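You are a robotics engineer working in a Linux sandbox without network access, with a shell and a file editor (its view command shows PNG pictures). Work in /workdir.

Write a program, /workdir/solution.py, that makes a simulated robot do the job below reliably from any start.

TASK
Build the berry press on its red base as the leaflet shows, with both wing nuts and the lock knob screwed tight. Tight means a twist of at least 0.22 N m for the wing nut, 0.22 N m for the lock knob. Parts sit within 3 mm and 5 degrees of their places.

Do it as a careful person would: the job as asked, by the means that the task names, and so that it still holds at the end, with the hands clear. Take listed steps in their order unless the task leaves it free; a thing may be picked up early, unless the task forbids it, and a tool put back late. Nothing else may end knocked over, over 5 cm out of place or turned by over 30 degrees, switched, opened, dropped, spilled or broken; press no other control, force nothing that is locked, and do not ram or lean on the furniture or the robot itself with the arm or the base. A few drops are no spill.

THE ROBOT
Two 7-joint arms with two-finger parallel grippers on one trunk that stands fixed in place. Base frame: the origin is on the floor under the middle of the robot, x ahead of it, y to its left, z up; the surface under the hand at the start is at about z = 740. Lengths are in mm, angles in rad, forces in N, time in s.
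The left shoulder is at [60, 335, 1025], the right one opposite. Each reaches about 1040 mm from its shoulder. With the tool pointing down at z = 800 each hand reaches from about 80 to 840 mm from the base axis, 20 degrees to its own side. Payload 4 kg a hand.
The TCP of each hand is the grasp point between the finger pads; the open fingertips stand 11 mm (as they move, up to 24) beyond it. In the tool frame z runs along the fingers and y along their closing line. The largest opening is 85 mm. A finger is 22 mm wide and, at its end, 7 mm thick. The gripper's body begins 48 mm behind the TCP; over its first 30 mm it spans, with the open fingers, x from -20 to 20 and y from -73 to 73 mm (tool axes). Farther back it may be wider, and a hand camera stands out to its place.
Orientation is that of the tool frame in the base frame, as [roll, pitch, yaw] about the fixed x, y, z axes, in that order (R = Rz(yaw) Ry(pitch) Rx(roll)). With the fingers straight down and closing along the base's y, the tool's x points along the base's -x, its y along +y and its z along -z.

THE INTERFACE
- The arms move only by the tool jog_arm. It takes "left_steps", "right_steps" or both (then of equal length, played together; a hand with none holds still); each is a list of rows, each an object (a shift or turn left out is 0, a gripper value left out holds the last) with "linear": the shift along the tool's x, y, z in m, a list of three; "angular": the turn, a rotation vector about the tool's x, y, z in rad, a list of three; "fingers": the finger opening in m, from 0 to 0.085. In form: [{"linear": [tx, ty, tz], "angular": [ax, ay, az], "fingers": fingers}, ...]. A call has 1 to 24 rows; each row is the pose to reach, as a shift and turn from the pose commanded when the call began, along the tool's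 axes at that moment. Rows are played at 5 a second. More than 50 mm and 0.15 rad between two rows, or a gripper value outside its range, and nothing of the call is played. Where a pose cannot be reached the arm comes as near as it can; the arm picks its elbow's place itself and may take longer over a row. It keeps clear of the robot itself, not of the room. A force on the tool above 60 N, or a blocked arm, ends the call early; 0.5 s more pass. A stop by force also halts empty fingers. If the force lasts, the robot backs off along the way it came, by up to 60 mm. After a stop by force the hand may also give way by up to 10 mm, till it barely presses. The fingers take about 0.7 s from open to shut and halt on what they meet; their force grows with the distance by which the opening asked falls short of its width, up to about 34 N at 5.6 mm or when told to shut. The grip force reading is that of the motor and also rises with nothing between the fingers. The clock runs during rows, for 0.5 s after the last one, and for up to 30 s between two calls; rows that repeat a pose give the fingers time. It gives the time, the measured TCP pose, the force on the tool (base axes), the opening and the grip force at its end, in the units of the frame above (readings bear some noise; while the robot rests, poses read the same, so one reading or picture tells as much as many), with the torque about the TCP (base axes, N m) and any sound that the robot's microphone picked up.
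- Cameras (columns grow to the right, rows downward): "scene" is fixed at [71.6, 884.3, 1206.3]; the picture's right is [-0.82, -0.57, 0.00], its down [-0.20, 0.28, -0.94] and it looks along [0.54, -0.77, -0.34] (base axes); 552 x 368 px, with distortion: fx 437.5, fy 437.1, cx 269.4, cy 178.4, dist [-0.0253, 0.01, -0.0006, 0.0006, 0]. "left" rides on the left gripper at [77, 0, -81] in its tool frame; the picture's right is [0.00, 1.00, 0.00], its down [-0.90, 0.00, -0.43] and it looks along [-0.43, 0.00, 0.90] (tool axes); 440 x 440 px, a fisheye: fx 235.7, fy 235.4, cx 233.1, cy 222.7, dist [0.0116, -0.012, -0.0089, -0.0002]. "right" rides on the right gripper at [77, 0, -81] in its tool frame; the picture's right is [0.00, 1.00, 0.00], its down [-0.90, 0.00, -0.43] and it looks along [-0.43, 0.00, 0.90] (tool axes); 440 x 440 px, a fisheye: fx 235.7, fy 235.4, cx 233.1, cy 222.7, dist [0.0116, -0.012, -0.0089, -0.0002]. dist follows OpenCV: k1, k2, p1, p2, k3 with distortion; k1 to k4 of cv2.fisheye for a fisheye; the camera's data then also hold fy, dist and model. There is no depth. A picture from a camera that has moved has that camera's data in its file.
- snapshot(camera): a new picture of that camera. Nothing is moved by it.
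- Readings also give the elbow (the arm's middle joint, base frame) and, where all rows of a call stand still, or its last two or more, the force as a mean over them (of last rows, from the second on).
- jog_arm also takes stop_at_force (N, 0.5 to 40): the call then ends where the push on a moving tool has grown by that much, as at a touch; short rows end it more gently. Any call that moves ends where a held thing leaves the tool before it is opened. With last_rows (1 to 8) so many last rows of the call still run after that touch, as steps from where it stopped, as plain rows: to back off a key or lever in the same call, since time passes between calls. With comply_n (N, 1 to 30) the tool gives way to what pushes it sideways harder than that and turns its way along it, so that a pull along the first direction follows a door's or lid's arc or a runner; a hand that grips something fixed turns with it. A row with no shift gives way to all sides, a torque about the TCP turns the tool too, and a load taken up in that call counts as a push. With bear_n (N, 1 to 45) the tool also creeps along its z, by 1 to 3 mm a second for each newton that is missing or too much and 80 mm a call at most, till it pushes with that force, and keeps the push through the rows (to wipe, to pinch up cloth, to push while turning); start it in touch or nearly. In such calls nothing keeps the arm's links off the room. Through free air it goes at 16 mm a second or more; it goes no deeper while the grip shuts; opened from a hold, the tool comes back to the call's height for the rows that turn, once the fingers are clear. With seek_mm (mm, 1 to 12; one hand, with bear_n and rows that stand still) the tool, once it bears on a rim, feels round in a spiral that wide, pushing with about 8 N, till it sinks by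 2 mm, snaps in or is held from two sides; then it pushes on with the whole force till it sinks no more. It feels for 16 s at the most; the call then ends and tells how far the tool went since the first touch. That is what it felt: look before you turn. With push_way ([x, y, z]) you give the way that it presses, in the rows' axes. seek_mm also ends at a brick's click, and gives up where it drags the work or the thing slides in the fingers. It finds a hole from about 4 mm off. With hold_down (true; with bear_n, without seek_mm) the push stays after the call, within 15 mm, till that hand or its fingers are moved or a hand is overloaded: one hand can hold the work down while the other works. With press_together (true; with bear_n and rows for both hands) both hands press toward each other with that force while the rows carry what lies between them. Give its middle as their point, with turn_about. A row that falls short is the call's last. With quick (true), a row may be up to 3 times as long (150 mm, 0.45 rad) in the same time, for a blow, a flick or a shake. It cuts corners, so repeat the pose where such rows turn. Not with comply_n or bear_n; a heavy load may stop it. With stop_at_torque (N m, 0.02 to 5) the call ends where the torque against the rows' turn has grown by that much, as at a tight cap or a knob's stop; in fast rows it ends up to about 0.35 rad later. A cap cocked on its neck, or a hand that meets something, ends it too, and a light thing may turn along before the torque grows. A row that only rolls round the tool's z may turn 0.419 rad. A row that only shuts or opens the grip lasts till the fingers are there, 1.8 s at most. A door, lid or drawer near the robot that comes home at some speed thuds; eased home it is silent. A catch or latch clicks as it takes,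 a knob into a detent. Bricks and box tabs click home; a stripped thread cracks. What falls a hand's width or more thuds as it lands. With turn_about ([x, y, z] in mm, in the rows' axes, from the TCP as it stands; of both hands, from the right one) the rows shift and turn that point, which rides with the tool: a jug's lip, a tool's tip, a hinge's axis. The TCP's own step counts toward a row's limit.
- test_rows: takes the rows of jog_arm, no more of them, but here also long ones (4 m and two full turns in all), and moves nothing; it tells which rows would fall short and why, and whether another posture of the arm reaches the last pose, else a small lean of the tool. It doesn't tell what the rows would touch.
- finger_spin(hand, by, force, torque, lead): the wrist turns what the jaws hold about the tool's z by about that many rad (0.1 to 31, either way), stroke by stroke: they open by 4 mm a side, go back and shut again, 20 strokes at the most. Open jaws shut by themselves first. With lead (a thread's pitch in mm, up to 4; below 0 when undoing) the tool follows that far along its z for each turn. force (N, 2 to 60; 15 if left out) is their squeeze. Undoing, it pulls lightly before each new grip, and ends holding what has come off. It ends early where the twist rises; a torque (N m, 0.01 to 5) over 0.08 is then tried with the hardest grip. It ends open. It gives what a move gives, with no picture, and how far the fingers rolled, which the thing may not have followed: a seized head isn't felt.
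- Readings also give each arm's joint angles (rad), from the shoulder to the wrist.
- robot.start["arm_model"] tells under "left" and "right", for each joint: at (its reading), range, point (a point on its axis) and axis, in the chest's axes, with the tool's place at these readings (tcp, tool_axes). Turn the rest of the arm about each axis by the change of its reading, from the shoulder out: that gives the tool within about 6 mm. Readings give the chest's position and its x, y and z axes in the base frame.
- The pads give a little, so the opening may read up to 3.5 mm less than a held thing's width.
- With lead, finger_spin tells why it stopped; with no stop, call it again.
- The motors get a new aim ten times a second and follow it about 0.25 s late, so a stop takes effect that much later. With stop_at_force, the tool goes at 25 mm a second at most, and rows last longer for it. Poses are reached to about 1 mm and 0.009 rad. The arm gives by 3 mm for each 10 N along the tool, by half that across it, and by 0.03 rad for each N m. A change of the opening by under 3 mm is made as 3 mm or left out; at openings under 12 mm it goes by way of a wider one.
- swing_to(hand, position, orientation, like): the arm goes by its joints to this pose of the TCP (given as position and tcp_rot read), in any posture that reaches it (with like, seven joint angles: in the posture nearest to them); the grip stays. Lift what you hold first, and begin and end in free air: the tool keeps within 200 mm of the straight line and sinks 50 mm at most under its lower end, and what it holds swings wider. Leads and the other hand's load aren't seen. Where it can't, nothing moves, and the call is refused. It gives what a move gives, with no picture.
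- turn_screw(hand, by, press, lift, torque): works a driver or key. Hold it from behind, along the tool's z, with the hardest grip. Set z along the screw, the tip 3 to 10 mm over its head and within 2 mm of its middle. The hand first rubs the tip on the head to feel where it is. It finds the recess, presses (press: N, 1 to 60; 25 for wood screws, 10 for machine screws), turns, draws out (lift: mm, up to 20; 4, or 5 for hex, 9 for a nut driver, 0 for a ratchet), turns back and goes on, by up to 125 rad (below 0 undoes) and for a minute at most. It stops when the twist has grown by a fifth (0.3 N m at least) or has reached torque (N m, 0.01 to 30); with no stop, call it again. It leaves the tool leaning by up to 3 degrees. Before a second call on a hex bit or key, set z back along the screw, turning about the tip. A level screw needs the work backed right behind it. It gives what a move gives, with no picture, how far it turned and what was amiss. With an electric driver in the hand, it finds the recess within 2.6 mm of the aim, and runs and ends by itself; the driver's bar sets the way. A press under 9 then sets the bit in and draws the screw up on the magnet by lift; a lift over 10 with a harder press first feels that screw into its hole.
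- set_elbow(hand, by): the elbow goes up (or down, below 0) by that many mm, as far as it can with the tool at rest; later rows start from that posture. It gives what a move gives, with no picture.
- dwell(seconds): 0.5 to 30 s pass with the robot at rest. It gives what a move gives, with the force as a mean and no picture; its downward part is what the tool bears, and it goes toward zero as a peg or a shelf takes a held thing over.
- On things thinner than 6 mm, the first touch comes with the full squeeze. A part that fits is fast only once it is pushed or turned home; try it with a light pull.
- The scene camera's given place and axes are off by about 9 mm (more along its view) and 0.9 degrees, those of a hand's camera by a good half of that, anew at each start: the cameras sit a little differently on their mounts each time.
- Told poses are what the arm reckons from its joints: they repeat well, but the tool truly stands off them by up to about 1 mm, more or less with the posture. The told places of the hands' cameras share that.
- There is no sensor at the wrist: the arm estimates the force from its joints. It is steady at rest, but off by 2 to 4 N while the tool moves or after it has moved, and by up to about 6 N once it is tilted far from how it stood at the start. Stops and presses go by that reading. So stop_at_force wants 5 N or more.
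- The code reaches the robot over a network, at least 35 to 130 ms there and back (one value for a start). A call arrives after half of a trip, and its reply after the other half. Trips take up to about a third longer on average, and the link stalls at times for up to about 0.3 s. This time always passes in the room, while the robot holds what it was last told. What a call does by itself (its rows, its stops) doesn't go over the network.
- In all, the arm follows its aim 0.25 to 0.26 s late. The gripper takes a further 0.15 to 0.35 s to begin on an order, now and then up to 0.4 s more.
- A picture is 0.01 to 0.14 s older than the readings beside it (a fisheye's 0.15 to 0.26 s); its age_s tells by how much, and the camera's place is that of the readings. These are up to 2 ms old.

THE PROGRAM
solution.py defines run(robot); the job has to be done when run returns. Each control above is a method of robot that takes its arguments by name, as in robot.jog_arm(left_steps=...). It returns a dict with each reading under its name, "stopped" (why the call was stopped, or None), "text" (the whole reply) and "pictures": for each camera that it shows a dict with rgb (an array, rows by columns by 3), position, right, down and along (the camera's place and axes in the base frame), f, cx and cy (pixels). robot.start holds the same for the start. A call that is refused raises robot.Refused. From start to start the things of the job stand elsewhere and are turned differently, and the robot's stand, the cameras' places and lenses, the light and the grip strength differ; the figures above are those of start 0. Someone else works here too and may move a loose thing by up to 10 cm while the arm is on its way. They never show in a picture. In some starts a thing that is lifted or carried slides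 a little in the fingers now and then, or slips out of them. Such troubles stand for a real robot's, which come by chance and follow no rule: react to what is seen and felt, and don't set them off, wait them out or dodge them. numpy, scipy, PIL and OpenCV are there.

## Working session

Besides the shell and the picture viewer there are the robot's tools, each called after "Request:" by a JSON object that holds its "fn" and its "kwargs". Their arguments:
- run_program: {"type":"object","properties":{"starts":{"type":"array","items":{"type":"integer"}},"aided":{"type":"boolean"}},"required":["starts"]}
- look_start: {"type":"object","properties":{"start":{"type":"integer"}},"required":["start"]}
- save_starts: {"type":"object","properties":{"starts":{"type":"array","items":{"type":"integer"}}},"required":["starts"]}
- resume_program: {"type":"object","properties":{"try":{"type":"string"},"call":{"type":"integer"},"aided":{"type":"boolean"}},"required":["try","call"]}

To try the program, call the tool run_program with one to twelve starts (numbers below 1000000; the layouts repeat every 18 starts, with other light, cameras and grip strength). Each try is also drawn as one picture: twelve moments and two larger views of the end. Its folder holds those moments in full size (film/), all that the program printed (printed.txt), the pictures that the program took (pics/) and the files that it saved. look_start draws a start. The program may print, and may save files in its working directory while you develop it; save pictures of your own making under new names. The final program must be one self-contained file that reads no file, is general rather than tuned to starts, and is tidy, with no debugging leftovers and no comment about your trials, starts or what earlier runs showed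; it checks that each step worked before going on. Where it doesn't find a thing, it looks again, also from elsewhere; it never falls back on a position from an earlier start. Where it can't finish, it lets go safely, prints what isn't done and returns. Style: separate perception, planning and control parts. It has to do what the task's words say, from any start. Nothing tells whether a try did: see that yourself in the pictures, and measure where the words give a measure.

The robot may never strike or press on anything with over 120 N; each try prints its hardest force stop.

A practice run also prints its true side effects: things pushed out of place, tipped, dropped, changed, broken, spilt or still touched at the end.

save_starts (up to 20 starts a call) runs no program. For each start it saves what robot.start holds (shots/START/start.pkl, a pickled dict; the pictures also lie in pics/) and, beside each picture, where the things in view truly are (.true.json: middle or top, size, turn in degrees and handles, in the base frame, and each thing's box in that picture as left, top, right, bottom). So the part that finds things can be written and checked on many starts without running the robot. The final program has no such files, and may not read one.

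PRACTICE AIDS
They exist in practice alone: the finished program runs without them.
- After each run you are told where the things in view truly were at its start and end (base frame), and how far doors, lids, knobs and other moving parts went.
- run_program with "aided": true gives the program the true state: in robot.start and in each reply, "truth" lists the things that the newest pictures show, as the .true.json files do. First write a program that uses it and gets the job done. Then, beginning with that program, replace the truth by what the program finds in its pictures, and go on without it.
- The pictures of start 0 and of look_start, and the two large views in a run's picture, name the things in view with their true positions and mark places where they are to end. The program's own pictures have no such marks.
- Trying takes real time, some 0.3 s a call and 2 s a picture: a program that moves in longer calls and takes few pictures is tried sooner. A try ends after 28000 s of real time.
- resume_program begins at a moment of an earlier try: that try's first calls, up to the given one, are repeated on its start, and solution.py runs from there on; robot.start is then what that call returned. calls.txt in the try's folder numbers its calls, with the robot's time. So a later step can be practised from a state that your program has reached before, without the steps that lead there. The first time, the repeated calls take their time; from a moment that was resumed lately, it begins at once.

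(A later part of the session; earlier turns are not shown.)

```bash
cd /workdir; cat src/d_planning.py
```

```text
# ======================================================================================
# Planning: arm postures, grasps, free room, and routes
# ======================================================================================

SIDES = ('left', 'right')
UPPER_ARM, FOREARM, WRIST_TO_TCP, LONGEST_REACH = 420.8, 314.4, 309.5, 723.0
SWIVELS = np.array([0.0, 0.45, -0.45, 0.9, -0.9])
STEP, TURN = 45.0, 0.135
STAND_OFF, LIFT, HOVER = 75.0, 60.0, 14.0
ATTEMPTS = 10
TRAVEL_HEIGHTS = (0, 110, 190, 260, 320, 380)


def skew(v):
    return np.cross(np.eye(3), v)


def zyz_angles(R):
    """Both sets of angles that give R as turns about z, y and z."""
    first = np.stack([np.arctan2(R[..., 1, 2], R[..., 0, 2]), np.arccos(np.clip(R[..., 2, 2], -1, 1)),
                      np.arctan2(R[..., 2, 1], -R[..., 2, 0])], -1)
    return first, first * [1, -1, 1] + np.where(first > 0, -np.pi, np.pi) * [1, 0, 1]


class Chain:
    """An arm's kinematics."""

    def __init__(self, start, side):
        model = start['arm_model'][side]
        chest = pose(start['chest position'], np.array(start['chest axes'], float).T)
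        self.told, (self.low, self.high) = np.array(model['at']), np.array(model['range']).T
        self.points, self.axes = carry(chest, model['point']), unit(model['axis']) @ chest[:3, :3].T
        self.tool = chest @ aimed(model['tcp'], model['tool_axes'][2], np.array(model['tool_axes'][0]))
        tool, points, axes = (part[0] for part in self.forward(np.zeros((1, 7))))
        self.shoulder, self.upright_tool = points[1], tool[:3, :3]
        self.signs = np.sign([axis @ (Y if k % 2 else Z) for k, axis in enumerate(axes)])
        self.home = aimed(self.shoulder + [240, 0, 60], -Z, X)
        self.home_posture = self.postures(self.home[None])[0][0, 0]

    def forward(self, postures):
        """Tool poses, and points on the joints' axes with those axes."""
        turn = postures - self.told
        T = np.tile(np.eye(4), (len(postures), 1, 1))
        points, axes = np.zeros((2, len(postures), 7, 3))
        for k, (point, axis) in enumerate(zip(self.points, self.axes)):
            points[:, k], axes[:, k] = T[:, :3, :3] @ point + T[:, :3, 3], T[:, :3, :3] @ axis
            K, angle = skew(axis), turn[:, k, None, None]
            T[:, :3, :3] = T[:, :3, :3] @ (np.eye(3) + np.sin(angle) * K + (1 - np.cos(angle)) * (K @ K))
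            T[:, :3, 3] = points[:, k] - T[:, :3, :3] @ point
        return T @ self.tool, points, axes

    def stretch(self, tools):
        return norm(backed(tools, WRIST_TO_TCP)[..., :3, 3] - self.shoulder)

    def postures(self, tools):
        """For each tool pose, a posture per elbow swivel and wrist side, and its strain (inf: out of reach)."""
        line = (backed(tools, WRIST_TO_TCP)[:, :3, 3] - self.shoulder)[:, None]
        far, u = norm(line), unit(line)
        bend = np.arccos(np.clip((far ** 2 - UPPER_ARM ** 2 - FOREARM ** 2) / (2 * UPPER_ARM * FOREARM), -1, 1))
        lift = np.arctan2(FOREARM * np.sin(bend), UPPER_ARM + FOREARM * np.cos(bend))[..., None]
        up = unit(Z - u * u[..., 2:])
        out = up * np.cos(SWIVELS)[:, None] + np.cross(u, up) * np.sin(SWIVELS)[:, None]
        across = np.cross(out, u)

        def frame(angle):
            return np.stack([u * np.sin(angle) - out * np.cos(angle), across, u * np.cos(angle) + out * np.sin(angle)], -1)

        one, other = zyz_angles(frame(lift))
        shoulder = np.where(abs(one[..., 2:]) < abs(other[..., 2:]), one, other)
        arm = np.concatenate([shoulder, np.broadcast_to(bend[..., None], shoulder.shape[:2] + (1,))], -1)
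        wrists = zyz_angles(frame(lift - bend[..., None]).swapaxes(-1, -2) @ (tools[:, None, :3, :3] @ self.upright_tool.T))
        q = np.concatenate([np.concatenate([arm, wrist], -1) for wrist in wrists], 1) * self.signs
        room = np.minimum(q - self.low, self.high - q)
        strain = (ramp(room, 0.5, 0.1) ** 2).sum(-1) * 0.6 + ramp(far, 670, LONGEST_REACH) ** 2 + np.tile(SWIVELS, 2) ** 2
        return q, np.where((room.min(-1) > 0.1) & (far < LONGEST_REACH), strain + 0.15 * abs(q[..., 4]), np.inf)

    def elbows(self, postures):
        pan, lean = (postures * self.signs).T[:2]
        return self.shoulder + UPPER_ARM * np.column_stack([np.sin(lean) * np.cos(pan), np.sin(lean) * np.sin(pan), np.cos(lean)])

    def nearer(self, posture, tool, share=1.0):
        """The posture after one least step toward a tool pose, and how far off it was before."""
        T, points, axes = (part[0] for part in self.forward(posture[None]))
        error = np.r_[(tool - T)[:3, 3] / 1000, turn_between(T, tool)]
        J = np.hstack([np.cross(axes, T[:3, 3] - points) / 1000, axes]).T
        return posture + share * J.T @ np.linalg.solve(J @ J.T + 1e-5 * np.eye(6), error), norm(error)

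    def arc(self, vias, start, goal):
        """Postures and tool poses from start to goal when all joints turn evenly from via to via."""
        spent = np.r_[0, np.cumsum(abs(np.diff(vias, axis=0)).max(1) + 1e-6)]
        share = np.linspace(0, 1, int(spent[-1] / 0.06) + 3)
        postures = np.column_stack([np.interp(share * spent[-1], spent, joint) for joint in np.transpose(vias)])
        tools = self.forward(postures)[0]
        tools = shifted(tools, np.outer(1 - share, (start - tools[0])[:3, 3]) + np.outer(share, (goal - tools[-1])[:3, 3]))
        return postures, np.concatenate([[start], tools[1:-1], [goal]])

    def track(self, posture, tools):
        """The postures that the arm takes as it follows tool poses, or None where it would fall short."""
        path = [posture]
        for tool in self.forward(posture[None])[0] @ inverse(tools[0]) @ tools[1:]:
            for share in (0.5, 1, 1):
                posture, error = self.nearer(posture, tool, share)
            if error > 0.01 or (posture < self.low + 0.04).any() or (posture > self.high - 0.04).any() \
                    or posture[3] < 0.25 or abs(posture - path[-1]).max() > 0.6:
                return None
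            path.append(posture)

    def arm_balls(self, postures):
        """Middles of balls that hold the upper arm and the forearm."""
        _, points, _ = self.forward(postures)
        shoulder, elbow, wrist = points[:, 1:2], points[:, 3:4], points[:, 5:6]
        share = np.linspace(0, 1, 6)[:, None]
        return np.concatenate([shoulder + (elbow - shoulder) * share[2:], elbow + (wrist - elbow) * share[1:]], 1)


ARM_RADIUS = 56.0


@functools.lru_cache(maxsize=None)
def gripper_balls(width):
    """Balls (middle, radius) that fill the hand, in the tool frame."""
    y, tip = width / 2, fingertip(width)
    groups = [(lattice([-11, -5.5, 0, 5.5, 11], [y, y + 7], [tip]), 0), (lattice([-11, 11], [y, y + 7], tip - np.arange(4, 25, 4)), 0),
              (lattice([-7.5, -2.5, 2.5, 7.5], [y + 3.5], tip - np.arange(3.5, 36, 6)), 3.5),
              (lattice([-3, 3], [y + 8.5], tip - np.arange(11, 42, 7)), 5)]
    for a, b, half in finger_links(width):
        groups.append(([[x, *spot] for x in (7 - half, half - 7) for spot in np.linspace(a, b, 4)], 8))
    groups += [(np.array(points) * [1, -1, 1], radius) for points, radius in groups]
    groups += [(lattice([0], [-9, 9], [-63]), 15), (lattice([0], [-20, 20], [-80]), 24),
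               (lattice([0], [0], np.arange(-112, -250, -26)), 44), (lattice([0], [0], [-275, -310]), 52),
               (lattice([-40], [0], [-95, -112]), 22), ([[82, 0, -97]], 24), ([[62, 0, -110], [45, 0, -120]], 15),
               (lattice([56], [-25, 0, 25], [-155]), 26)]
    return np.vstack([np.column_stack([points, np.full(len(points), radius)]) for points, radius in groups])


class Grasps:
    """Tool poses in a thing's frame, with the width that is held, the opening round it and a cost."""

    def __init__(self, poses, widths, openings, costs):
        self.poses, self.widths, self.openings, self.costs = map(np.array, (poses, widths, openings, costs))

    def drawn_back(self, by):
        return Grasps(backed(self.poses, by), self.widths, self.openings, self.costs + 0.6 * by)

    def only(self, rows):
        return Grasps(self.poses[rows], self.widths[rows], self.openings[rows], self.costs[rows])


def pinches(kind, spots, closing, ahead, width, tilts, depths, plays=(12,), wanted_area=120, cost=0.0):
    """Grasps that close along an axis on spots of a thing; tilts (degrees) turn the fingers about that axis,
    depths say how far the tips pass the spot, plays how much wider the fingers come."""
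    tip = fingertip(width)
    pad = lattice(np.arange(-9.75, 10, 1.5), [width / 2 - 0.9], tip - np.arange(1.25, 30, 1.5))
    rows = []
    for spot, tilt, depth in itertools.product(spots, np.radians(tilts), depths):
        z = Rotation.from_rotvec(closing * tilt).apply(ahead)
        for side in (1, -1):
            G = aimed(spot + z * (depth - tip), z, np.cross(side * closing, z))
            area = min((kind.shape.gap(carry(G, pad * [1, s, 1]), 0, 1) < 0).sum() * 2.25 for s in (1, -1))
            for play in plays if area > 0.4 * wanted_area else ():
                balls = gripper_balls(width + play)
                points = np.vstack([carry(backed(G, back), balls[:, :3]) for back in (0, 12)])
                if kind.shape.gap(points, np.tile(balls[:, 3], 2), 2).min() > 1.5:
                    rows.append((G, width, width + play, cost + 3 * ramp(area, wanted_area, 0) ** 2 * 2 + ramp(play, 14, 0)))
    return rows


def in_sight(points, width):
    """Which points, given in the tool frame, the hand's camera sees."""
    return (unit(points - CAMERA[:3, 3]) @ CAMERA[:3, 2] > 0.66) & ~gripper_shape(width).hides(points, CAMERA[:3, 3])


@functools.lru_cache(maxsize=None)
def grasps_of(kind):
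    """The grasps on a kind of thing, leaving out those that its symmetry repeats."""
    def upright(rows, tilt_cost):
        return [(G, width, opening, cost + tilt_cost * np.arccos(np.clip(-G[2, 2], -1, 1))) for G, width, opening, cost in rows]

    few, many = [0, -12, 12, -24, 24, -36, 36], [0, 12, 24, 36, 48, 60, 75, 90]
    if kind is STAVE:
        rows = (pinches(kind, [Z * 55], Y, -Z, 36, range(0, 40, 10), (6, 9, 14), (7, 14))
                + pinches(kind, [Z * 46], X, -Z, 12, range(0, 90, 10), (8, 14), (10,), 240)
                + pinches(kind, [Z * 0, Z * 25], X, -Z, 12, (60, 90), (8,), (10,), 240))
        for tilt in (20, 30, 38, 45, 52, 60, 70, 80, 90):
            corner = 11 * heading(np.radians(tilt))
            spots = [X * (corner[0] - 4.2) + Z * (corner[1] + lowest) for lowest in (46, 42, 37, 31, 24, 10, -11)]
            rows += pinches(kind, spots, Y, -Z, 36, [tilt], [0], (7, 14))
        foot = lattice([-6, 6], [-18, 18], [-50, -65, -80])
        rows = [(G, width, opening, cost + 1.5 * (1 - in_sight(carry(inverse(G), foot), width).mean())
                 + 2 * ramp(norm((G @ CAMERA)[:2, 3]), 70, 20)) for G, width, opening, cost in rows]
    elif kind is HOOP:
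        rows = upright(pinches(kind, [X * 62.8 + Z * 21], X, -Z, 19, few, (6, 8), (12,), 12), 1)
    elif kind is SLEEVE:
        rows = upright(pinches(kind, [X * 44.2 + Z * 121], X, -Z, 4.6, few + [-50, 50, -65, 65], (5, 8), (12,), 30), 1)
    elif kind is PLUNGER:
        rows = upright(pinches(kind, [Z * 116], X, -Z, 31, many, (6, 12), (8, 16), 90), 1)
    elif kind is CROSSBAR:
        rows = upright(pinches(kind, [Z * 78], X, -Z, 10, many[:5], (4, 6.5), (16,), 110)
                       + pinches(kind, [Z * 78], Y, -Z, 10, many[:5], (4, 6.5), (16,), 110, cost=0.6)
                       + pinches(kind, [Z * 52], X, -Z, 14, many[3:], (4, 9), (18,), 100, cost=0.8), 1)
    elif kind is NUT:
        rows = upright(pinches(kind, [Z * 20.5], X, -Z, 43.6, many, (4, 7, 10), (12,), 4), 1)
    elif kind is HANDLE:
        rolls = [Rotation.from_rotvec(X * roll).apply([Y, -Z]) for roll in (-0.8, 0.8)]
        rows = upright(pinches(kind, [Z * 9.25], Y, -Z, 23, many[:5], (2, 5, 7), (14,), 200)
                       + pinches(kind, [Z * 9.25], Z, -Y, 18.5, many[:3], (5, 8), (14,), 200), 1)
        rows += [row for y, z in rolls for row in pinches(kind, [X * 27 + Z * 9.25], y, z, 7.6, (0, 20), (3, 5), (8,), 40, cost=2)]
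    else:
        rows = upright(pinches(kind, [Z * 19], X, -Z, 30, many + [110, 135, 160, 180], (4, 7), (14,), 50), 1)
    return Grasps(*zip(*rows))


def turns_of(kind):
    """The turns of a thing in itself that leave it as good for a grasp or a seat."""
    return np.array([pose(turn=Z * k * np.pi / 12) for k in range(24)] if kind.round else kind.twins)


class Seat:
    """Where a part goes: `on` what, how high over that thing's origin, how far above this it first
    meets the press (`entry`) and is clear of it all round, and where the hand may let go (the first is best)."""

    def __init__(self, on, height, entry, releases, clear=None):
        self.on, self.height, self.entry, self.releases = on, height, entry, releases
        self.clear = clear or entry + HOVER

    def places(self, seats, costs):
        """The poses in which to let go over these seats, their costs, and the rise from there to the hover."""
        places = np.concatenate([shifted(seats, Z * release) for release in self.releases])
        return places, np.concatenate([costs + k for k in range(len(self.releases))]), self.clear - self.releases[0]


SEATS = {STAVE: Seat(BASE, 97.5, 23, (13, 15.5), 128), HOOP: Seat(BASE, 136, 19, (7, 10)), SLEEVE: Seat(BASE, 40, 119, (5, 9)),
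         PLUNGER: Seat(BASE, 40, 125, (1,)), CROSSBAR: Seat(BASE, 174, 28, (1,)), NUT: Seat(BASE, 205, 13, (10,)),
         HANDLE: Seat(CROSSBAR, 70, 29, (1,)), KNOB: Seat(CROSSBAR, 88.5, 10.5, (8,))}
PARTS = list(SEATS)


def seats_of(kind, carrier):
    if kind is STAVE:
        spots = [pose(turn=Z * k * np.pi / 4) @ pose(X * SLOT_RADIUS) for k in range(8)]
    elif kind is NUT:
        spots = [pose(X * x, Z * k * np.pi / 8) for x in (POST_X, -POST_X) for k in range(8)]
    else:
        spots = [np.eye(4)]
    return shifted(carrier.pose @ np.array(spots), Z * SEATS[kind].height)


class Ways:
    """A table of ways to have a hand at a thing; each column is an array."""

    def __init__(self, **columns):
        self.__dict__.update(columns)

    def __len__(self):
        return len(self.cost)

    def __bool__(self):
        return np.size(self.cost) > 0

    def __getitem__(self, rows):
        return Ways(**{name: column[rows] for name, column in self.__dict__.items()})

    def cheapest_first(self):
        return self[np.argsort(self.cost)[:np.isfinite(self.cost).sum()]]


class Room:
    """What is known of the room: the table, the things on it, the walls round it, and the arms."""

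    def __init__(self, table, arms):
        self.table, self.arms, self.things = table, arms, []
        self.floor, self.failures = TABLE_Z, []

    def without(self, *things):
        return [thing for thing in self.things if thing not in things]

    def gap(self, points, radii, skip=(), cap=8.0):
        """Free room round each of several sets of balls (the last two axes of `points` are one set).
< truncated lines 282-305 >
...se (other.posture, other.pose)
        hand = np.array([[0, 0, -z] for z in (20, 90, 160, 230)] + [[60, 0, -115]])
        mine = arm.chain.arm_balls(postures)
        theirs = np.vstack([other.chain.arm_balls(posture[None])[0], carry(tool, hand),
                            np.linspace(arm.chain.shoulder, other.chain.shoulder, 8)[1:] - Z * 150])
        apart = norm(np.concatenate([mine, carry(tools, hand)], 1)[:, :, None] - theirs).min((1, 2))
        return np.minimum(self.gap(mine, ARM_RADIUS, cap=60), apart - 2 * ARM_RADIUS - 15)

    def reachable(self, arm, tools, detours=()):
        """The easiest posture at each tool pose from which the arm can also go to its detours, and its strain."""
        postures, strains, choice = np.zeros((len(tools), 7)), np.full(len(tools), np.inf), np.zeros(len(tools), int)
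        rows = np.nonzero(np.max([arm.chain.stretch(T) for T in (tools, *detours)], axis=0) < LONGEST_REACH)[0]
        if len(rows):
            q, strain = arm.chain.postures(tools[rows])
            for T in detours:
                there, more = arm.chain.postures(T[rows])
                strain = np.where(abs(there - q).max(-1) < 1.2, np.maximum(strain, more), np.inf)
            fine = np.nonzero(np.isfinite(strain))
            wall = carry(inverse(self.table.pose), arm.chain.elbows(q[fine]))[:, 1] + TABLE_HALF[1]
            strain[fine] += np.where(wall > ARM_RADIUS + 25, ramp(wall, 170, 80), np.inf)
            best = strain.argmin(1)
            postures[rows], strains[rows] = q[np.arange(len(q)), best], strain.min(1)
            choice[rows] = best
        for T in (tools, *detours[:1]):
            rows = np.nonzero(np.isfinite(strains))[0]
            if len(rows):
                there = arm.chain.postures(T[rows])[0][np.arange(len(rows)), choice[rows]]
                gap = self.arm_gap(arm, there, T[rows], parked=True)
                strains[rows] += np.where(gap > 20, ramp(gap, 60, 20), np.inf)
        for failure in self.failures:
            strains += 3 * ramp(norm(tools[:, :3, 3] - failure[:3, 3]), 40, 15) * ramp(norm(norm((tools - failure)[:, :3, :3])), 0.7, 0.2)
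        return postures, strains

    def ways(self, kind, places, costs, grasps, rise, arms, skip=(), slide=np.zeros(3), margin=1.0):
        """All ways to hold a thing at some places so that the hand touches nothing else, be it open and
        drawing back, or shut and rising with the thing; cheapest first."""
        turns = turns_of(kind)
        place, turn, grasp = np.indices((len(places), len(turns), len(grasps.poses))).reshape(3, -1)
        body = (places[:, None] @ turns)[place, turn]
        tool = body @ grasps.poses[grasp]
        low = carry(tool, [[0, 0, -112], [82, 0, -97]])[..., 2] - [44, 24]
        cost = grasps.costs[grasp] / 2 + np.array(costs)[place] + np.arccos(np.clip(-tool[:, 2, 2], -1, 1)) ** 2
        ways = Ways(place=place, grasp=grasp, body=body, tool=tool, cost=cost,
                    width=grasps.widths[grasp], opening=grasps.openings[grasp])[(tool[:, 2, 2] < 0.1) & (low.min(1) > TABLE_Z)]
        found = []
        for arm in arms:
            posture, strain = self.reachable(arm, ways.tool, [backed(ways.tool, STAND_OFF), shifted(ways.tool, slide + rise * Z)])
            found.append(dict(ways.__dict__, arm=np.full(len(ways), arm), posture=posture,
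                              cost=ways.cost + strain + 0.3 * arm.parked))
        ways = Ways(**{name: np.concatenate([part[name] for part in found]) for name in found[0]}).cheapest_first()
        moves = [(0, Z * 0), (None, Z * 0), (25, Z * 0), (50, Z * 0), (STAND_OFF, Z * 0), (None, slide + Z * 18), (None, slide + Z * 40)]
        moves += [(None, slide * share) for share in (0.5, 1) if slide.any()]
        for back, shift in moves:
            if len(ways):
                tools = shifted(backed(ways.tool, back or 0), shift)
                gap = self.hand_gap(tools, ways.width if back is None else ways.opening, skip)
                ways.cost = ways.cost + np.where(gap > (2.5 if back else margin), 0.7 * ramp(gap, 6, 1) ** 2, np.inf)
                ways = ways.cheapest_first()
        return ways

    def way_out(self, thing):
        """The shortest level slide (often none) after which a thing can be lifted, or None."""
        skin = carry(thing.pose, thing.kind.skin)
        sunk = min(self.gap(skin[None] + Z * 3, 0.0, [thing])[0], 0)
        slides = [heading(angle) * far for far in (20, 40, 65, 95, 130) for angle in np.arange(16) * np.pi / 8]
        for slide in [np.zeros(3)] + slides:
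            shifts = np.vstack([np.linspace(0, 1, 7)[1:, None] * slide + Z * 3, slide + Z * np.array([[8], [14], [22], [32], [45], [60]])])
            gaps = self.gap(skin + shifts[:, None], 0.0, [thing])
            if gaps.min() > max(sunk, -2) - 1.5 and (not slide.any() or gaps[6:].min() > 3):
                return slide
        return None

    def spots(self, kind, near, lift=0):
        """Free places on the table, with their costs, where a thing can be set down for a new grasp."""
        grid = carry(self.table.pose, lattice(np.arange(-300, 200, 25), np.arange(-500, 501, 25), [0]))
        free = np.min([thing.gap(grid + Z * z, 0.0, 250) for thing in self.things for z in (4, 45)], axis=0)
        edge = carry(inverse(self.table.pose), grid)[:, 0] + TABLE_HALF[0]
        extent = max(norm(kind.corners[:, :2]).max(), 0.7 * kind.radius)
        shoulder = min((arm.chain.shoulder for arm in self.arms), key=lambda shoulder: norm(shoulder - near))
        far = norm((grid - shoulder)[:, :2])
        costs = 2 * ramp(free - extent, 100, 15) + 2 * ramp(far, 540, 740) + 2 * ramp(far, 420, 300) \
            + ramp(edge - extent, 70, 20) + norm(grid - near) / 500
        costs[(free < extent + 15) | (edge < extent + 20)] = np.inf
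        places, prices = [], []
        for _ in range(6):
            spot, cost = grid[costs.argmin()], costs.min()
            costs[norm(grid - spot) < 110] = np.inf
            for rest, yaw in itertools.product(kind.rests, np.arange(1 if kind.round else 12) * np.pi / 6):
                places.append(pose(spot + Z * lift, Z * yaw) @ rest)
                prices.append(cost + 6 * (rest[2, 2] < 0.99))
        return np.array(places), np.array(prices)

    def best_pick(self, thing, places, costs, rise):
        """The best way to take a thing so that it can be put at one of the places, or None."""
        kind, slide, best = thing.kind, self.way_out(thing), None
        for shallower in (0, 2, 4) if slide is not None else ():
            if best and best.cost < min(costs) + 3 + shallower:
                break
            grasps = grasps_of(kind).drawn_back(shallower)
            picks = self.ways(kind, thing.pose[None], [norm(slide) / 20], grasps, LIFT, self.arms, [thing], slide)
            order = list(dict.fromkeys(picks.grasp))
            for batch in (order[first:first + 16] for first in range(0, len(order), 16)):
                some = picks[np.isin(picks.grasp, batch)]
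                if best and best.cost < some.cost[0] + min(costs) + 1:
                    break
                arms = [arm for arm in self.arms if arm in some.arm]
                puts = self.ways(kind, places, costs, grasps.only(batch), rise, arms, [thing], margin=2.5)
                match = (some.grasp[:, None] == np.array(batch)[puts.grasp]) & (some.arm[:, None] == puts.arm)
                some.cost = some.cost + np.where(match, puts.cost, np.inf).min(1, initial=np.inf)
                some = some.cheapest_first()
                if some and (not best or some.cost[0] < best.cost):
                    best = some[0]
                    best.thing, best.slide = thing, slide
        return best

    def lack(self, arm, tools, height):
        """How far hand and load are short of a height over the table."""
        low = carry(tools, np.vstack([gripper_balls(85)[::7, :3], arm.load_points]))[..., 2].min(1)
        return np.maximum(TABLE_Z + height - low, 0)

    def hoisted(self, arm, tools, height):
        """The poses raised to a height, and drawn in where that is out of reach."""
        tools = shifted(tools, Z * self.lack(arm, tools, height)[:, None])
        wrist = backed(tools, WRIST_TO_TCP)[:, :3, 3] - arm.chain.shoulder
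        over = norm(wrist[:, :2]) - np.sqrt(np.maximum(LONGEST_REACH ** 2 - wrist[:, 2] ** 2, 0))
        return shifted(tools, -unit(wrist * [1, 1, 0]) * np.maximum(over, 0)[:, None])

    def vias(self, arm, posture, height, fold):
        """Postures from the arm's own to another, between them raised to a height by shoulder and elbow."""
        vias = np.linspace(arm.posture, posture, 4)
        for _ in range(2):
            tools = arm.chain.forward(vias)[0]
            angle = self.lack(arm, tools, height) / norm((tools[:, :3, 3] - arm.chain.shoulder)[:, :2])
            vias = vias + np.outer(angle, [0, -1 - fold, 0, fold, 0, 0, 0])
        return np.vstack([arm.posture, np.clip(vias, arm.chain.low + 0.1, arm.chain.high - 0.1), posture])

    def risk(self, arm, path, width):
        """A price, in rows, for how near hand and load come to anything on a path."""
        tools = stepped([arm.pose, *path], STEP / 2, TURN / 2)
        tools = np.concatenate([[arm.pose], tools])
        gaps, beyond = self.hand_gap(tools, width, cap=30), 0
        if arm.load:
            load = carry(tools, arm.load_points)
            gaps = np.minimum(gaps, self.gap(load, 0.0, cap=30))
            beyond = (abs(carry(inverse(self.table.pose), load.mean(1))[:, :2]) > TABLE_HALF - 30).any(1).sum()
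        needed = [min(gaps[end], 4) - 1.5 + 6 * ramp(norm((tools - tools[end])[:, :3, 3]), 30, 130) for end in (0, -1)]
        if (gaps < np.minimum(*needed)).any():
            return np.inf
        return 6 * (ramp(gaps, 30, 0) ** 2).sum() + beyond

    def arm_is_free(self, arm, postures, tools):
        gaps = self.arm_gap(arm, postures, tools)
        return gaps.min() > min(gaps[0] - 8, 0)

    def follows(self, arm, posture, tools):
        """The postures of the arm along a path, or None where it would fall short or strike something."""
        postures = arm.chain.track(posture, np.array(tools))
        return postures if postures is not None and self.arm_is_free(arm, postures, np.array(tools)) else None

    def route(self, arm, goal, posture, onward, width):
        """A free way to the goal from which the arm can follow the onward poses; None if there is none.
        It is a path to jog or, where that ends in a poor posture, stops (pose, posture) to swing through."""
        chain, onward = arm.chain, stepped([goal, *onward], STEP, TURN) if len(onward) else []
        options, strains = (part[0] for part in chain.postures(goal[None]))
        posture = options[(norm(options - posture) + np.where(np.isfinite(strains), 0, 1)).argmin()]
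        for _ in range(4):
            posture = chain.nearer(posture, goal, 0.7)[0]
        arc = chain.arc([arm.posture, posture], arm.pose, goal)[1]
        lines = [[arm.pose, *self.hoisted(arm, arc, height), goal] for height in TRAVEL_HEIGHTS]
        path, drift = self.best_jog(arm, lines + [[arm.pose, goal]] * int(norm(turn_between(arm.pose, goal)) < 1), posture, onward, width)
        if drift < 170:
            return path, []
        swings = [self.vias(arm, posture, height, fold) for height in TRAVEL_HEIGHTS for fold in (0, 0.7)]
        arcs = [chain.arc(vias, arm.pose, goal) for vias in swings]
        other, drift = self.best_jog(arm, [tools for _, tools in arcs], posture, onward, width)
        if drift < 170:
            return other, []
        if self.follows(arm, posture, [goal, *onward]) is not None:
            prices = [len(tools) + self.risk(arm, tools, width) if self.arm_is_free(arm, postures, tools) else np.inf
                      for postures, tools in arcs]
            if np.isfinite(min(prices)):
                vias = swings[np.argmin(prices)]
                vias = vias[1:-1][(norm(np.diff(vias, axis=0)) > 0.05)[:-1]]
                return [], [*zip(chain.forward(vias)[0], vias), (goal, posture)]
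        return next(((path, []) for path in (path, other) if path is not None), None)

    def best_jog(self, arm, lines, posture, onward, width):
        """The cheapest of the lines that the arm can follow, and how far its elbow ends from where the posture has it."""
        paths = [stepped(line, STEP, TURN) for line in lines]
        prices = [len(path) + self.risk(arm, path, width) for path in paths]
        for k in np.argsort(prices)[:min(np.isfinite(prices).sum(), 3)]:
            postures = self.follows(arm, arm.posture, [arm.pose, *paths[k], *onward])
            if postures is not None:
                there, wanted = arm.chain.elbows(np.array([postures[len(paths[k])], posture]))
                return paths[k], norm(there - wanted) * (len(paths[k]) > 5)
        return None, np.inf

    def vantage(self, arms, eyes, aims, costs, width=85):
        """The best way to bring a hand's camera to one of the eyes, looking along its aim; or None."""
        rolls = [heading(k * np.pi / 4 + 0.01) for k in range(8)]
        tools = np.array([aimed(eye, aim, roll) for eye, aim in zip(eyes, aims) for roll in rolls]) @ inverse(CAMERA)
        best = None
        for arm in arms:
            posture, strain = self.reachable(arm, tools)
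            effort = 0.25 * abs(posture - arm.posture)[:, 4:].max(1) + arm.parked
            ways = Ways(tool=tools, posture=posture, eye=np.repeat(eyes, len(rolls), 0), arm=np.full(len(tools), arm),
                        cost=np.repeat(costs, len(rolls)) + strain + effort).cheapest_first()[:60]
            if len(ways):
                ways = ways[self.hand_gap(ways.tool, width, cap=20) > 15]
            if len(ways) and (best is None or ways.cost[0] < best.cost):
                best = ways[0]
        return best

    def overhead(self, arms, eye):
        """A way to look down from the eye, or a little outward if that is out of reach."""
        out = unit((eye - min((arm.chain.shoulder for arm in arms), key=lambda shoulder: norm(shoulder - eye))) * [1, 1, 0])
        slants = np.array([-0.1, 0.05, 0.2, 0.35, 0.5])
        return self.vantage(arms, [eye] * len(slants), out * slants[:, None] - Z, 4 * abs(slants))

    def viewpoint(self, arms, target, distance, used, skip=(), width=85):
        """A way to look at a target from a side that differs from the eyes used so far."""
        sides = np.vstack([circle(np.sin(slant), np.cos(slant), 8, slant) for slant in (0.25, 0.6, 0.95)])
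        eyes = target + distance * sides
        spots = target + circle(12, 3, 6)
        hidden = [np.mean([thing.hides(spots, eye) for thing in self.without(*skip)], axis=1).max() for eye in eyes]
        known = sum(6 * ramp(norm(sides - unit(eye - target)), 0.8, 0.3) for eye in used)
        return self.vantage(arms, eyes, -sides, 8 * np.array(hidden) + known, width)
```

```bash
cd /workdir; sed -n 278,310p src/d_planning.py; cat src/e_control.py src/f_job.py
```

```text
        return [thing for thing in self.things if thing not in things]

    def gap(self, points, radii, skip=(), cap=8.0):
        """Free room round each of several sets of balls (the last two axes of `points` are one set).
        The table's height is known so well that the room over it counts double."""
        flat = points.reshape(-1, 3)
        radii = np.broadcast_to(radii, points.shape[:-1]).ravel()
        x, y, _ = carry(inverse(self.table.pose), flat).T
        beside = np.maximum(abs(x) - TABLE_HALF[0], abs(y) - TABLE_HALF[1])
        walls = np.minimum(TABLE_HALF[0] - x, np.minimum(TABLE_HALF[1] + y, TABLE_HALF[1] + 200 - y))
        gaps = np.minimum(np.minimum(np.maximum(2 * (flat[:, 2] - self.floor) - radii, beside), walls) - radii, cap)
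        for thing in self.without(*skip):
            gaps = np.minimum(gaps, thing.gap(flat, radii, cap))
        return gaps.reshape(points.shape[:-1]).min(-1)

    def hand_gap(self, tools, widths, skip=(), cap=8.0):
        gaps, widths = np.zeros(len(tools)), np.broadcast_to(widths, len(tools))
        for width in np.unique(widths):
            balls, rows = gripper_balls(width), np.nonzero(widths == width)[0]
            for part in np.array_split(rows, len(rows) // 400 + 1):
                gaps[part] = self.gap(carry(tools[part], balls[:, :3]), balls[:, 3], skip, cap)
        return gaps

    def arm_gap(self, arm, postures, tools, parked=False):
        """Free room round an arm's links, and between the arm with its hand and the rest of the robot,
        the other arm being where it is, or else parked."""
        other = self.arms[1 - self.arms.index(arm)]
        posture, tool = (other.chain.home_posture, other.chain.home) if parked else (other.posture, other.pose)
        hand = np.array([[0, 0, -z] for z in (20, 90, 160, 230)] + [[60, 0, -115]])
        mine = arm.chain.arm_balls(postures)
        theirs = np.vstack([other.chain.arm_balls(posture[None])[0], carry(tool, hand),
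                            np.linspace(arm.chain.shoulder, other.chain.shoulder, 8)[1:] - Z * 150])
        apart = norm(np.concatenate([mine, carry(tools, hand)], 1)[:, :, None] - theirs).min((1, 2))


# ======================================================================================
# Control: the arms, their travel through the room, and looking around
# ======================================================================================

class Mishap(Exception):
    """A step went wrong; it can be tried again."""


class Load:
    """A thing in a hand: its pose in the tool frame, the width that is held and the opening that frees it."""

    def __init__(self, kind, held, width, opening):
        self.kind, self.held, self.width, self.opening = kind, held, width, opening

    @property
    def grasp(self):
        return Grasps([inverse(self.held)], [self.width], [self.opening], [0.0])


class Arm:
    """One arm: its readings, the pose last commanded (`aim`), and what it holds."""

    def __init__(self, robot, side):
        self.robot, self.side, self.chain = robot, side, Chain(robot.start, side)
        self.mount, self.gain = CAMERA, np.ones(3)
        self.load, self.parked = None, False
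        self.read(robot.start)
        self.aim = self.pose

    def read(self, reply):
        def reading(name):
            return np.array(reply[f'{self.side}_{name}'], float)

        self.pose = pose(reading('position'), Rotation.from_euler('xyz', reading('tcp_rot')).as_matrix())
        self.posture, self.width = reading('joint angles'), float(reading('gripper_width'))
        self.force, self.moment = reading('contact_force'), reading('moment')
        self.stopped = reply.get('stopped')

    @property
    def load_points(self):
        if not self.load:
            return np.zeros((0, 3))
        skin = self.load.kind.skin
        return carry(self.load.held, skin[::len(skin) // 200 + 1])

    @property
    def carried(self):
        return Thing(self.load.kind, self.pose @ self.load.held)

    def play(self, path, fingers=None, **options):
        """Jog through the poses; tells whether that ran to its end."""
        for first in range(0, len(path), 24):
            part = path[first:first + 24]
            rows = [{'linear': (T[:3, 3] / 1000).tolist(), 'angular': turn_between(np.eye(4), T).tolist()}
                    for T in inverse(self.aim) @ np.array(part)]
            for row in rows if fingers is not None else ():
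                row['fingers'] = float(min(fingers, 85)) / 1000
            self.read(self.robot.jog_arm(**{f'{self.side}_steps': rows}, **options))
            astray = self.stopped or 'bear_n' in options or norm((self.pose - part[-1])[:3, 3]) > 15
            self.aim = self.pose if astray else part[-1]
            if self.stopped:
                return False
        return True

    def go(self, goal, step=STEP, **options):
        return self.play(stepped([self.aim, goal], step, TURN), **options)

    def grip(self, width):
        for _ in range(3):
            before = self.width
            self.play([self.aim] * 3, width)
            if abs(self.width - width) < 2 or abs(self.width - before) < 1:
                break

    def swing(self, goal, posture):
        angles = Rotation.from_matrix(goal[:3, :3]).as_euler('xyz')
        try:
            self.read(self.robot.swing_to(hand=self.side, position=goal[:3, 3].tolist(), orientation=angles.tolist(),
                                          like=posture.tolist()))
        except self.robot.Refused as refusal:
            raise Mishap(f'the arm cannot swing there ({refusal})') from None
        self.aim = self.pose if self.stopped else goal
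        return not self.stopped

    def rest(self, seconds=0.5):
        self.read(self.robot.dwell(seconds=seconds))

    def picture(self):
        self.rest()
        return self.robot.snapshot(camera=self.side)['pictures'][self.side]

    def view_of(self, picture, tool, width):
        view = View(picture, camera_pose(picture, tool, self.mount), [(round(width), tool)])
        view.gain = self.gain
        return view

    def look(self):
        return self.view_of(self.picture(), self.pose, self.width)


class Crew:
    """Both arms; one works while the other is parked."""

    def __init__(self, robot):
        self.arms = [Arm(robot, side) for side in SIDES]
        self.room = Room(guess_table(robot.start['pictures'].values()), self.arms)

    def travel(self, arm, goal, posture, onward=(), fingers=None):
        for other in self.arms:
            if other is not arm:
                self.park(other)
        arm.parked = False
        self.follow(arm, goal, posture, onward, fingers)

    def follow(self, arm, goal, posture, onward=(), fingers=None):
        route = self.room.route(arm, goal, posture, onward, round(max(arm.width, fingers or 0)))
        if route is None:
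            self.room.failures.append(onward[0] if len(onward) else goal)
            raise Mishap('no free route')
        path, stops = route
        if not (arm.play(path, fingers) and all(arm.swing(*stop) for stop in stops)):
            self.room.failures.append(goal)
            raise Mishap(f'halted on the way ({arm.stopped})')
        if norm((arm.pose - goal)[:3, 3]) > 10:
            self.room.failures.append(onward[0] if len(onward) else goal)
            raise Mishap('the arm fell short')
        if fingers is not None and abs(arm.width - fingers) > 2:
            arm.grip(fingers)

    def park(self, arm):
        if not arm.parked:
            self.follow(arm, arm.chain.home, arm.chain.home_posture)
            arm.parked = True


class Lookout:
    """Takes the hands' cameras where they are needed and keeps the room's things up to date."""

    STATIONS = [(-190, 450), (60, 450), (60, 225), (-190, 225), (-190, 0), (60, 0),
                (60, -225), (-190, -225), (-190, -430), (60, -430)]

    def __init__(self, crew):
        self.crew, self.room, self.arms = crew, crew.room, crew.arms
        self.fixed = []

    @property
    def missing(self):
        present = [thing.kind for thing in self.room.things] + [arm.load.kind for arm in self.arms if arm.load]
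        return {kind: count - present.count(kind) for kind, count in STOCK.items() if count > present.count(kind)}

    def visit(self, way):
        """Go to a vantage and take a picture there; nothing if that fails."""
        if way is None:
            return []
        try:
            self.crew.travel(way.arm, way.tool, way.posture, fingers=85)
        except Mishap:
            return []
        return [(way.arm, way.arm.picture(), way.arm.pose)]

    def tour(self, stations):
        """Pictures from over the stations; each arm takes those that are nearer to it."""
        eyes = carry(self.room.table.pose, stations)
        nearest = np.argmin([norm(eyes - arm.chain.shoulder) for arm in self.arms], axis=0)
        shots = []
        for k, arm in enumerate(self.arms):
            for eye in eyes[nearest == k]:
                shots += self.visit(self.room.overhead([arm], eye))
        return shots

    def views_of(self, shots):
        views = [arm.view_of(picture, tool, 85) for arm, picture, tool in shots]
        for view in views:
            view.balance(self.room.table.pose)
        return views

    def first_survey(self):
        """Find the cameras' places on the hands, the table, and all that is on it."""
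        room = self.room
        room.floor = TABLE_Z + 235
        shots = self.tour([(*station, 365) for station in self.STATIONS])
        for arm in self.arms[::-1]:
            middle = np.clip(carry(inverse(room.table.pose), arm.chain.shoulder + 450 * X)[:2], [-200, -300], [-100, 300])
            for shift in lattice([-50, 50], [0, -110, 110], [380]):
                if sum(shot[0] is arm for shot in shots) < 7:
                    shots += self.visit(room.overhead([arm], carry(room.table.pose, np.r_[middle, 0] + shift)))
            arm.mount = calibrate_mount([picture for owner, picture, _ in shots if owner is arm])
        room.floor = TABLE_Z
        room.table.fit(self.views_of(shots), [20, 20, 0.01, 1e-4, 1e-4, 0.05], widths=(8, 6, 4, 3, 2, 1))
        views = self.views_of(shots)
        for arm in self.arms:
            arm.gain = np.median([view.gain for view, shot in zip(views, shots) if shot[0] is arm], axis=0)
        room.things = [find_leaflet(views, room.table)]
        self.search_table(views)

    def search_table(self, views):
        self.search(views, self.room.table.pose @ pose([-70, 0, 0]), TABLE_HALF + [-45, 25], 3.0)

    def search(self, views, window, half, cell):
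        """Check the loose things in a window against new views, then look there for what is missing."""
        room = self.room
        for thing in room.without(*self.fixed):
            if thing.kind in PARTS and (abs(carry(inverse(window), thing.middle)[:2]) < half).all():
                fresh = best_fit(thing.kind, thing.pose, views, room.without(thing))
                room.things = room.without(thing) + [fresh] * int(fresh.score > 0.42)
        room.things += find_things(views, window, half, cell, self.missing, room.table, room.things)
        for thing in room.without(*self.fixed):
            settle(thing, room.without(thing))

    def around(self, target, distance, count):
        """Views of a spot from several sides."""
        shots, eyes = [], []
        for _ in range(count):
            way = self.room.viewpoint(self.arms, target, distance, eyes)
            eyes += [way.eye] if way else []
            shots += self.visit(way)
        return self.views_of(shots)

    def search_near(self, spot):
        spot = np.r_[spot[:2], TABLE_Z]
        views = self.around(spot, 320, 3)
        if views:
            self.search(views, pose(spot), np.array([150, 150]), 2.0)

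    def search_everywhere(self, kind):
        """Look for a missing thing: all over the table, then closely round the things that may hide it."""
        self.search_table(self.views_of(self.tour([(x + 30, y - 20, 380) for x, y in self.STATIONS])))
        for hider in [thing for thing in self.room.things if thing.kind in (BASE, RACK, CROSSBAR, SLEEVE, HOOP)]:
            if kind in self.missing:
                self.search_near(hider.middle)


# ======================================================================================
# The job
# ======================================================================================

class Stuck(Exception):
    """The job cannot go on."""


class Job:
    """Builds the press part by part, checking each before it goes on."""

    def __init__(self, robot):
        self.crew = Crew(robot)
        self.room, self.arms = self.crew.room, self.crew.arms
        self.lookout = Lookout(self.crew)
        self.fitted = self.lookout.fixed
        self.lost_at = None

    def the(self, kind):
        return next((thing for thing in self.room.things if thing.kind is kind), None)

    def free_seats(self, kind):
        """The free seats for a kind of part, and a cost that has the far ones filled first."""
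        seats = seats_of(kind, self.the(SEATS[kind].on))
        taken = [thing.pose[:3, 3] for thing in self.fitted if thing.kind is kind]
        seats = np.array([seat for seat in seats if all(norm(seat[:2, 3] - at[:2]) > 20 for at in taken)])
        return seats, (norm(seats[:, :2, 3]).max() - norm(seats[:, :2, 3])) / 200

    def choose(self, kind):
        """The best pick of a part of this kind: straight to a seat if that can be done, else to a free spot."""
        loose = [thing for thing in self.room.without(*self.fitted) if thing.kind is kind]
        loose.sort(key=lambda thing: -carry(thing.pose, kind.corners)[:, 2].max())
        seats, costs = self.free_seats(kind)
        picks = []
        for direct, places in ((True, SEATS[kind].places(seats, costs)), (False, (*self.room.spots(kind, seats[0, :3, 3]), LIFT))):
            for thing in loose:
                if all(pick.cost > (3 if direct else 5.5) for pick in picks):
                    pick = self.room.best_pick(thing, *places)
                    if pick:
                        pick.direct = direct
                        pick.cost += 0 if direct else 1.5 + 4 * (abs(thing.pose[2, 2]) > 0.95) - min(places[1])
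                        picks.append(pick)
        return min(picks, key=lambda pick: pick.cost, default=None)

    def confirm(self, arm, thing):
        """Fit a thing anew from where the hand is; tells how it has to be moved to match."""
        fresh = refit(thing, [arm.look()], self.room.without(thing))
        if fresh.score < 0.4:
            self.room.things.remove(thing)
            self.lost_at = thing.middle
            raise Mishap(f'the {thing.kind.name} is not where it was')
        change = fresh.pose @ inverse(thing.pose)
        thing.pose, thing.views = fresh.pose, fresh.views
        return change

    def fetch(self, pick):
        """Take a thing up and see how it lies in the hand."""
        arm, thing, room = pick.arm, pick.thing, self.room
        self.crew.travel(arm, backed(pick.tool, STAND_OFF), pick.posture,
                         [pick.tool, shifted(pick.tool, pick.slide), shifted(pick.tool, pick.slide + LIFT * Z)], pick.opening)
        tool = self.confirm(arm, thing) @ pick.tool
        if room.hand_gap(np.array([tool, tool]), [pick.width, pick.opening], [thing]).min() < 0:
            raise Mishap(f'the {thing.kind.name} needs another grasp')
        arm.go(backed(tool, 45))
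        arm.go(backed(tool, 8), stop_at_force=12) and arm.go(tool, 3, stop_at_force=12)
        room.things.remove(thing)
        self.lost_at = thing.middle
        if norm((arm.pose - tool)[:3, 3]) < 3.5:
            arm.grip(0)
        if abs(arm.width - pick.width) > 3.5:
            room.failures.append(pick.tool)
            arm.grip(pick.opening)
            raise Mishap(f'the grasp of the {thing.kind.name} failed')
        arm.load = Load(thing.kind, inverse(pick.tool) @ pick.body, pick.width, pick.opening)
        free = shifted(arm.aim, pick.slide + 3 * Z)
        path = [*stepped([arm.aim, shifted(arm.aim, 3 * Z), free, shifted(free, 12 * Z)], 5, TURN)]
        if not (arm.play(path, stop_at_force=25) and arm.go(shifted(free, LIFT * Z), 25)):
            room.failures.append(pick.tool)
            raise Mishap(f'the {thing.kind.name} did not come up')
        self.check_load(arm, arm.look())
        self.lost_at = None

    def check_load(self, arm, view):
        """Measure how the held thing lies in the hand."""
        load = arm.load
        if arm.width < 0.5 * load.width:
            raise Mishap(f'the {load.kind.name} has slipped out')
        pinch = carry(arm.pose, Z * (fingertip(load.width) - 7))
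        thing = fit_in_hand(load.kind, arm.carried.pose, arm.pose, pinch, view, self.room.things)
        if thing.score > 0.3:
            load.held = inverse(arm.pose) @ thing.pose

    def release(self, arm):
        """Let go, and draw the hand back; gives the thing as it was left."""
        thing, opening = arm.carried, arm.load.opening
        arm.load = None
        arm.grip(opening)
        self.room.things.append(thing)
        arm.go(backed(arm.aim, 24), 8, stop_at_force=15)
        arm.go(backed(arm.aim, STAND_OFF - 24))
        return thing

    def set_down(self, arm):
        """Put the held thing on a free spot of the table."""
        load = arm.load
        near = self.free_seats(load.kind)[0][0, :3, 3]
        ways = self.room.ways(load.kind, *self.room.spots(load.kind, near), load.grasp, LIFT, [arm])
        if not len(ways):
            ways = self.room.ways(load.kind, *self.room.spots(load.kind, near, lift=5), load.grasp, LIFT, [arm])
        if not len(ways):
            raise Stuck(f'no place for the {load.kind.name}')
        way = ways[0]
        self.crew.travel(arm, shifted(way.tool, 25 * Z), way.posture, [way.tool, backed(way.tool, STAND_OFF)])
        self.check_load(arm, arm.look())
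        tool = way.body @ inverse(load.held)
        arm.go(shifted(tool, 8 * Z), 15, stop_at_force=9) and arm.go(shifted(tool, -0.5 * Z), 1.5, stop_at_force=6)
        thing = self.release(arm)
        thing.pose = shifted(way.body, Z * (TABLE_Z - carry(way.body, load.kind.corners)[:, 2].min()))
        self.confirm(arm, thing)

    def measure_press(self, arm, view, kind):
        """Fit anew the part of the press that the held thing goes on."""
        carrier = self.the(SEATS[kind].on)
        others = self.room.without(carrier) + [arm.carried]
        fresh = Thing(carrier.kind, carrier.pose).fit([view], [2, 2, 0.05, 0.001, 0.001, 0.01], others, CLOSE_WIDTHS[1:])
        if fresh.score > 0.3:
            change = fresh.pose @ inverse(carrier.pose)
            for thing in [self.the(BASE), *self.fitted]:
                thing.pose = change @ thing.pose

    def deliver(self, arm):
        """Bring the held part to a seat and put it in; tells whether there was a way to."""
        load, kind = arm.load, arm.load.kind
        seat, carrier = SEATS[kind], self.the(SEATS[kind].on)
        places, costs, rise = seat.places(*self.free_seats(kind))
        ways = self.room.ways(kind, places, costs, load.grasp, rise, [arm])
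        if not len(ways):
            return False
        way = ways[0]
        release = way.body[2, 3] - carrier.pose[2, 3] - seat.height
        home = inverse(carrier.pose) @ shifted(way.body, -Z * release)

        def tool_at(height):
            return shifted(carrier.pose @ home, Z * height) @ inverse(load.held)

        def height():
            return (arm.carried.pose - carrier.pose @ home)[2, 3]

        self.crew.travel(arm, tool_at(seat.clear), way.posture, [way.tool, backed(way.tool, STAND_OFF)])
        if seat.clear > seat.entry + HOVER:
            self.check_load(arm, arm.look())
            arm.go(tool_at(seat.clear))
            arm.go(tool_at(seat.entry + HOVER), stop_at_force=9)
        for _ in range(3):
            view = arm.look()
            self.check_load(arm, view)
            self.measure_press(arm, view, kind)
            arm.go(tool_at(seat.entry + 7), 8)
            if arm.go(tool_at(seat.entry - 6), 2, stop_at_force=9):
                arm.go(tool_at(release), 4, stop_at_force=9)
            if height() > release + 2.5 and arm.width > 0.5 * load.width:
                arm.play([arm.aim] * 3, bear_n=8, seek_mm=4, push_way=(-Z @ arm.aim[:3, :3]).tolist())
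            if height() < release + 2.5:
                break
            arm.go(shifted(arm.aim, Z * (seat.entry + HOVER - height())), 10)
        else:
            self.room.failures.append(way.tool)
            raise Mishap(f'the {kind.name} does not go in')
        thing = self.release(arm)
        thing.pose = carrier.pose @ home
        self.check_seated(arm, thing)
        return True

    def check_seated(self, arm, thing):
        view = arm.look()
        fresh = Thing(thing.kind, thing.pose).fit([view], [1.5, 1.5, 3, 0.02, 0.02, 0.03], self.room.without(thing), CLOSE_WIDTHS)
        self.fitted.append(thing)
        return fresh

    def recover(self):
        """Bring the hands into free air after a mishap, and look for what was lost."""
        for arm in self.arms:
            if arm.load and arm.width < 0.5 * arm.load.width:
                self.lost_at, arm.load = arm.carried.middle, None
            if not arm.parked and not arm.load and self.lost_at is not None and norm(arm.pose[:3, 3] - self.lost_at) < 90:
                arm.go(backed(arm.aim, 50), 15, stop_at_force=20)
        if self.lost_at is not None and not any(arm.load for arm in self.arms):
            self.lookout.search_near(self.lost_at)
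            self.lost_at = None

    def fit(self, kind):
        """Fit one more part of this kind."""
        for _ in range(ATTEMPTS):
            try:
                arm = next((arm for arm in self.arms if arm.load), None)
                if arm is None:
                    pick = self.choose(kind)
                    if pick is None:
                        self.lookout.search_everywhere(kind)
                        continue
                    self.fetch(pick)
                    arm = pick.arm
                    if not pick.direct:
                        self.set_down(arm)
                        continue
                if self.deliver(arm):
                    return
                self.set_down(arm)
            except Mishap as mishap:
                print(mishap)
                self.recover()
        raise Stuck(f'a {kind.name} could not be fitted')

    def build(self):
        self.lookout.first_survey()
        if self.the(BASE) is None:
            self.lookout.search_everywhere(BASE)
        if self.the(BASE) is None:
            raise Stuck('the base was not found')
        for kind in PARTS:
            for _ in range(STOCK[kind]):
                self.fit(kind)


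def run(robot):
    cv2.setNumThreads(1)
    job = Job(robot)
    try:
        job.build()
    except Stuck as reason:
        print(reason)
```

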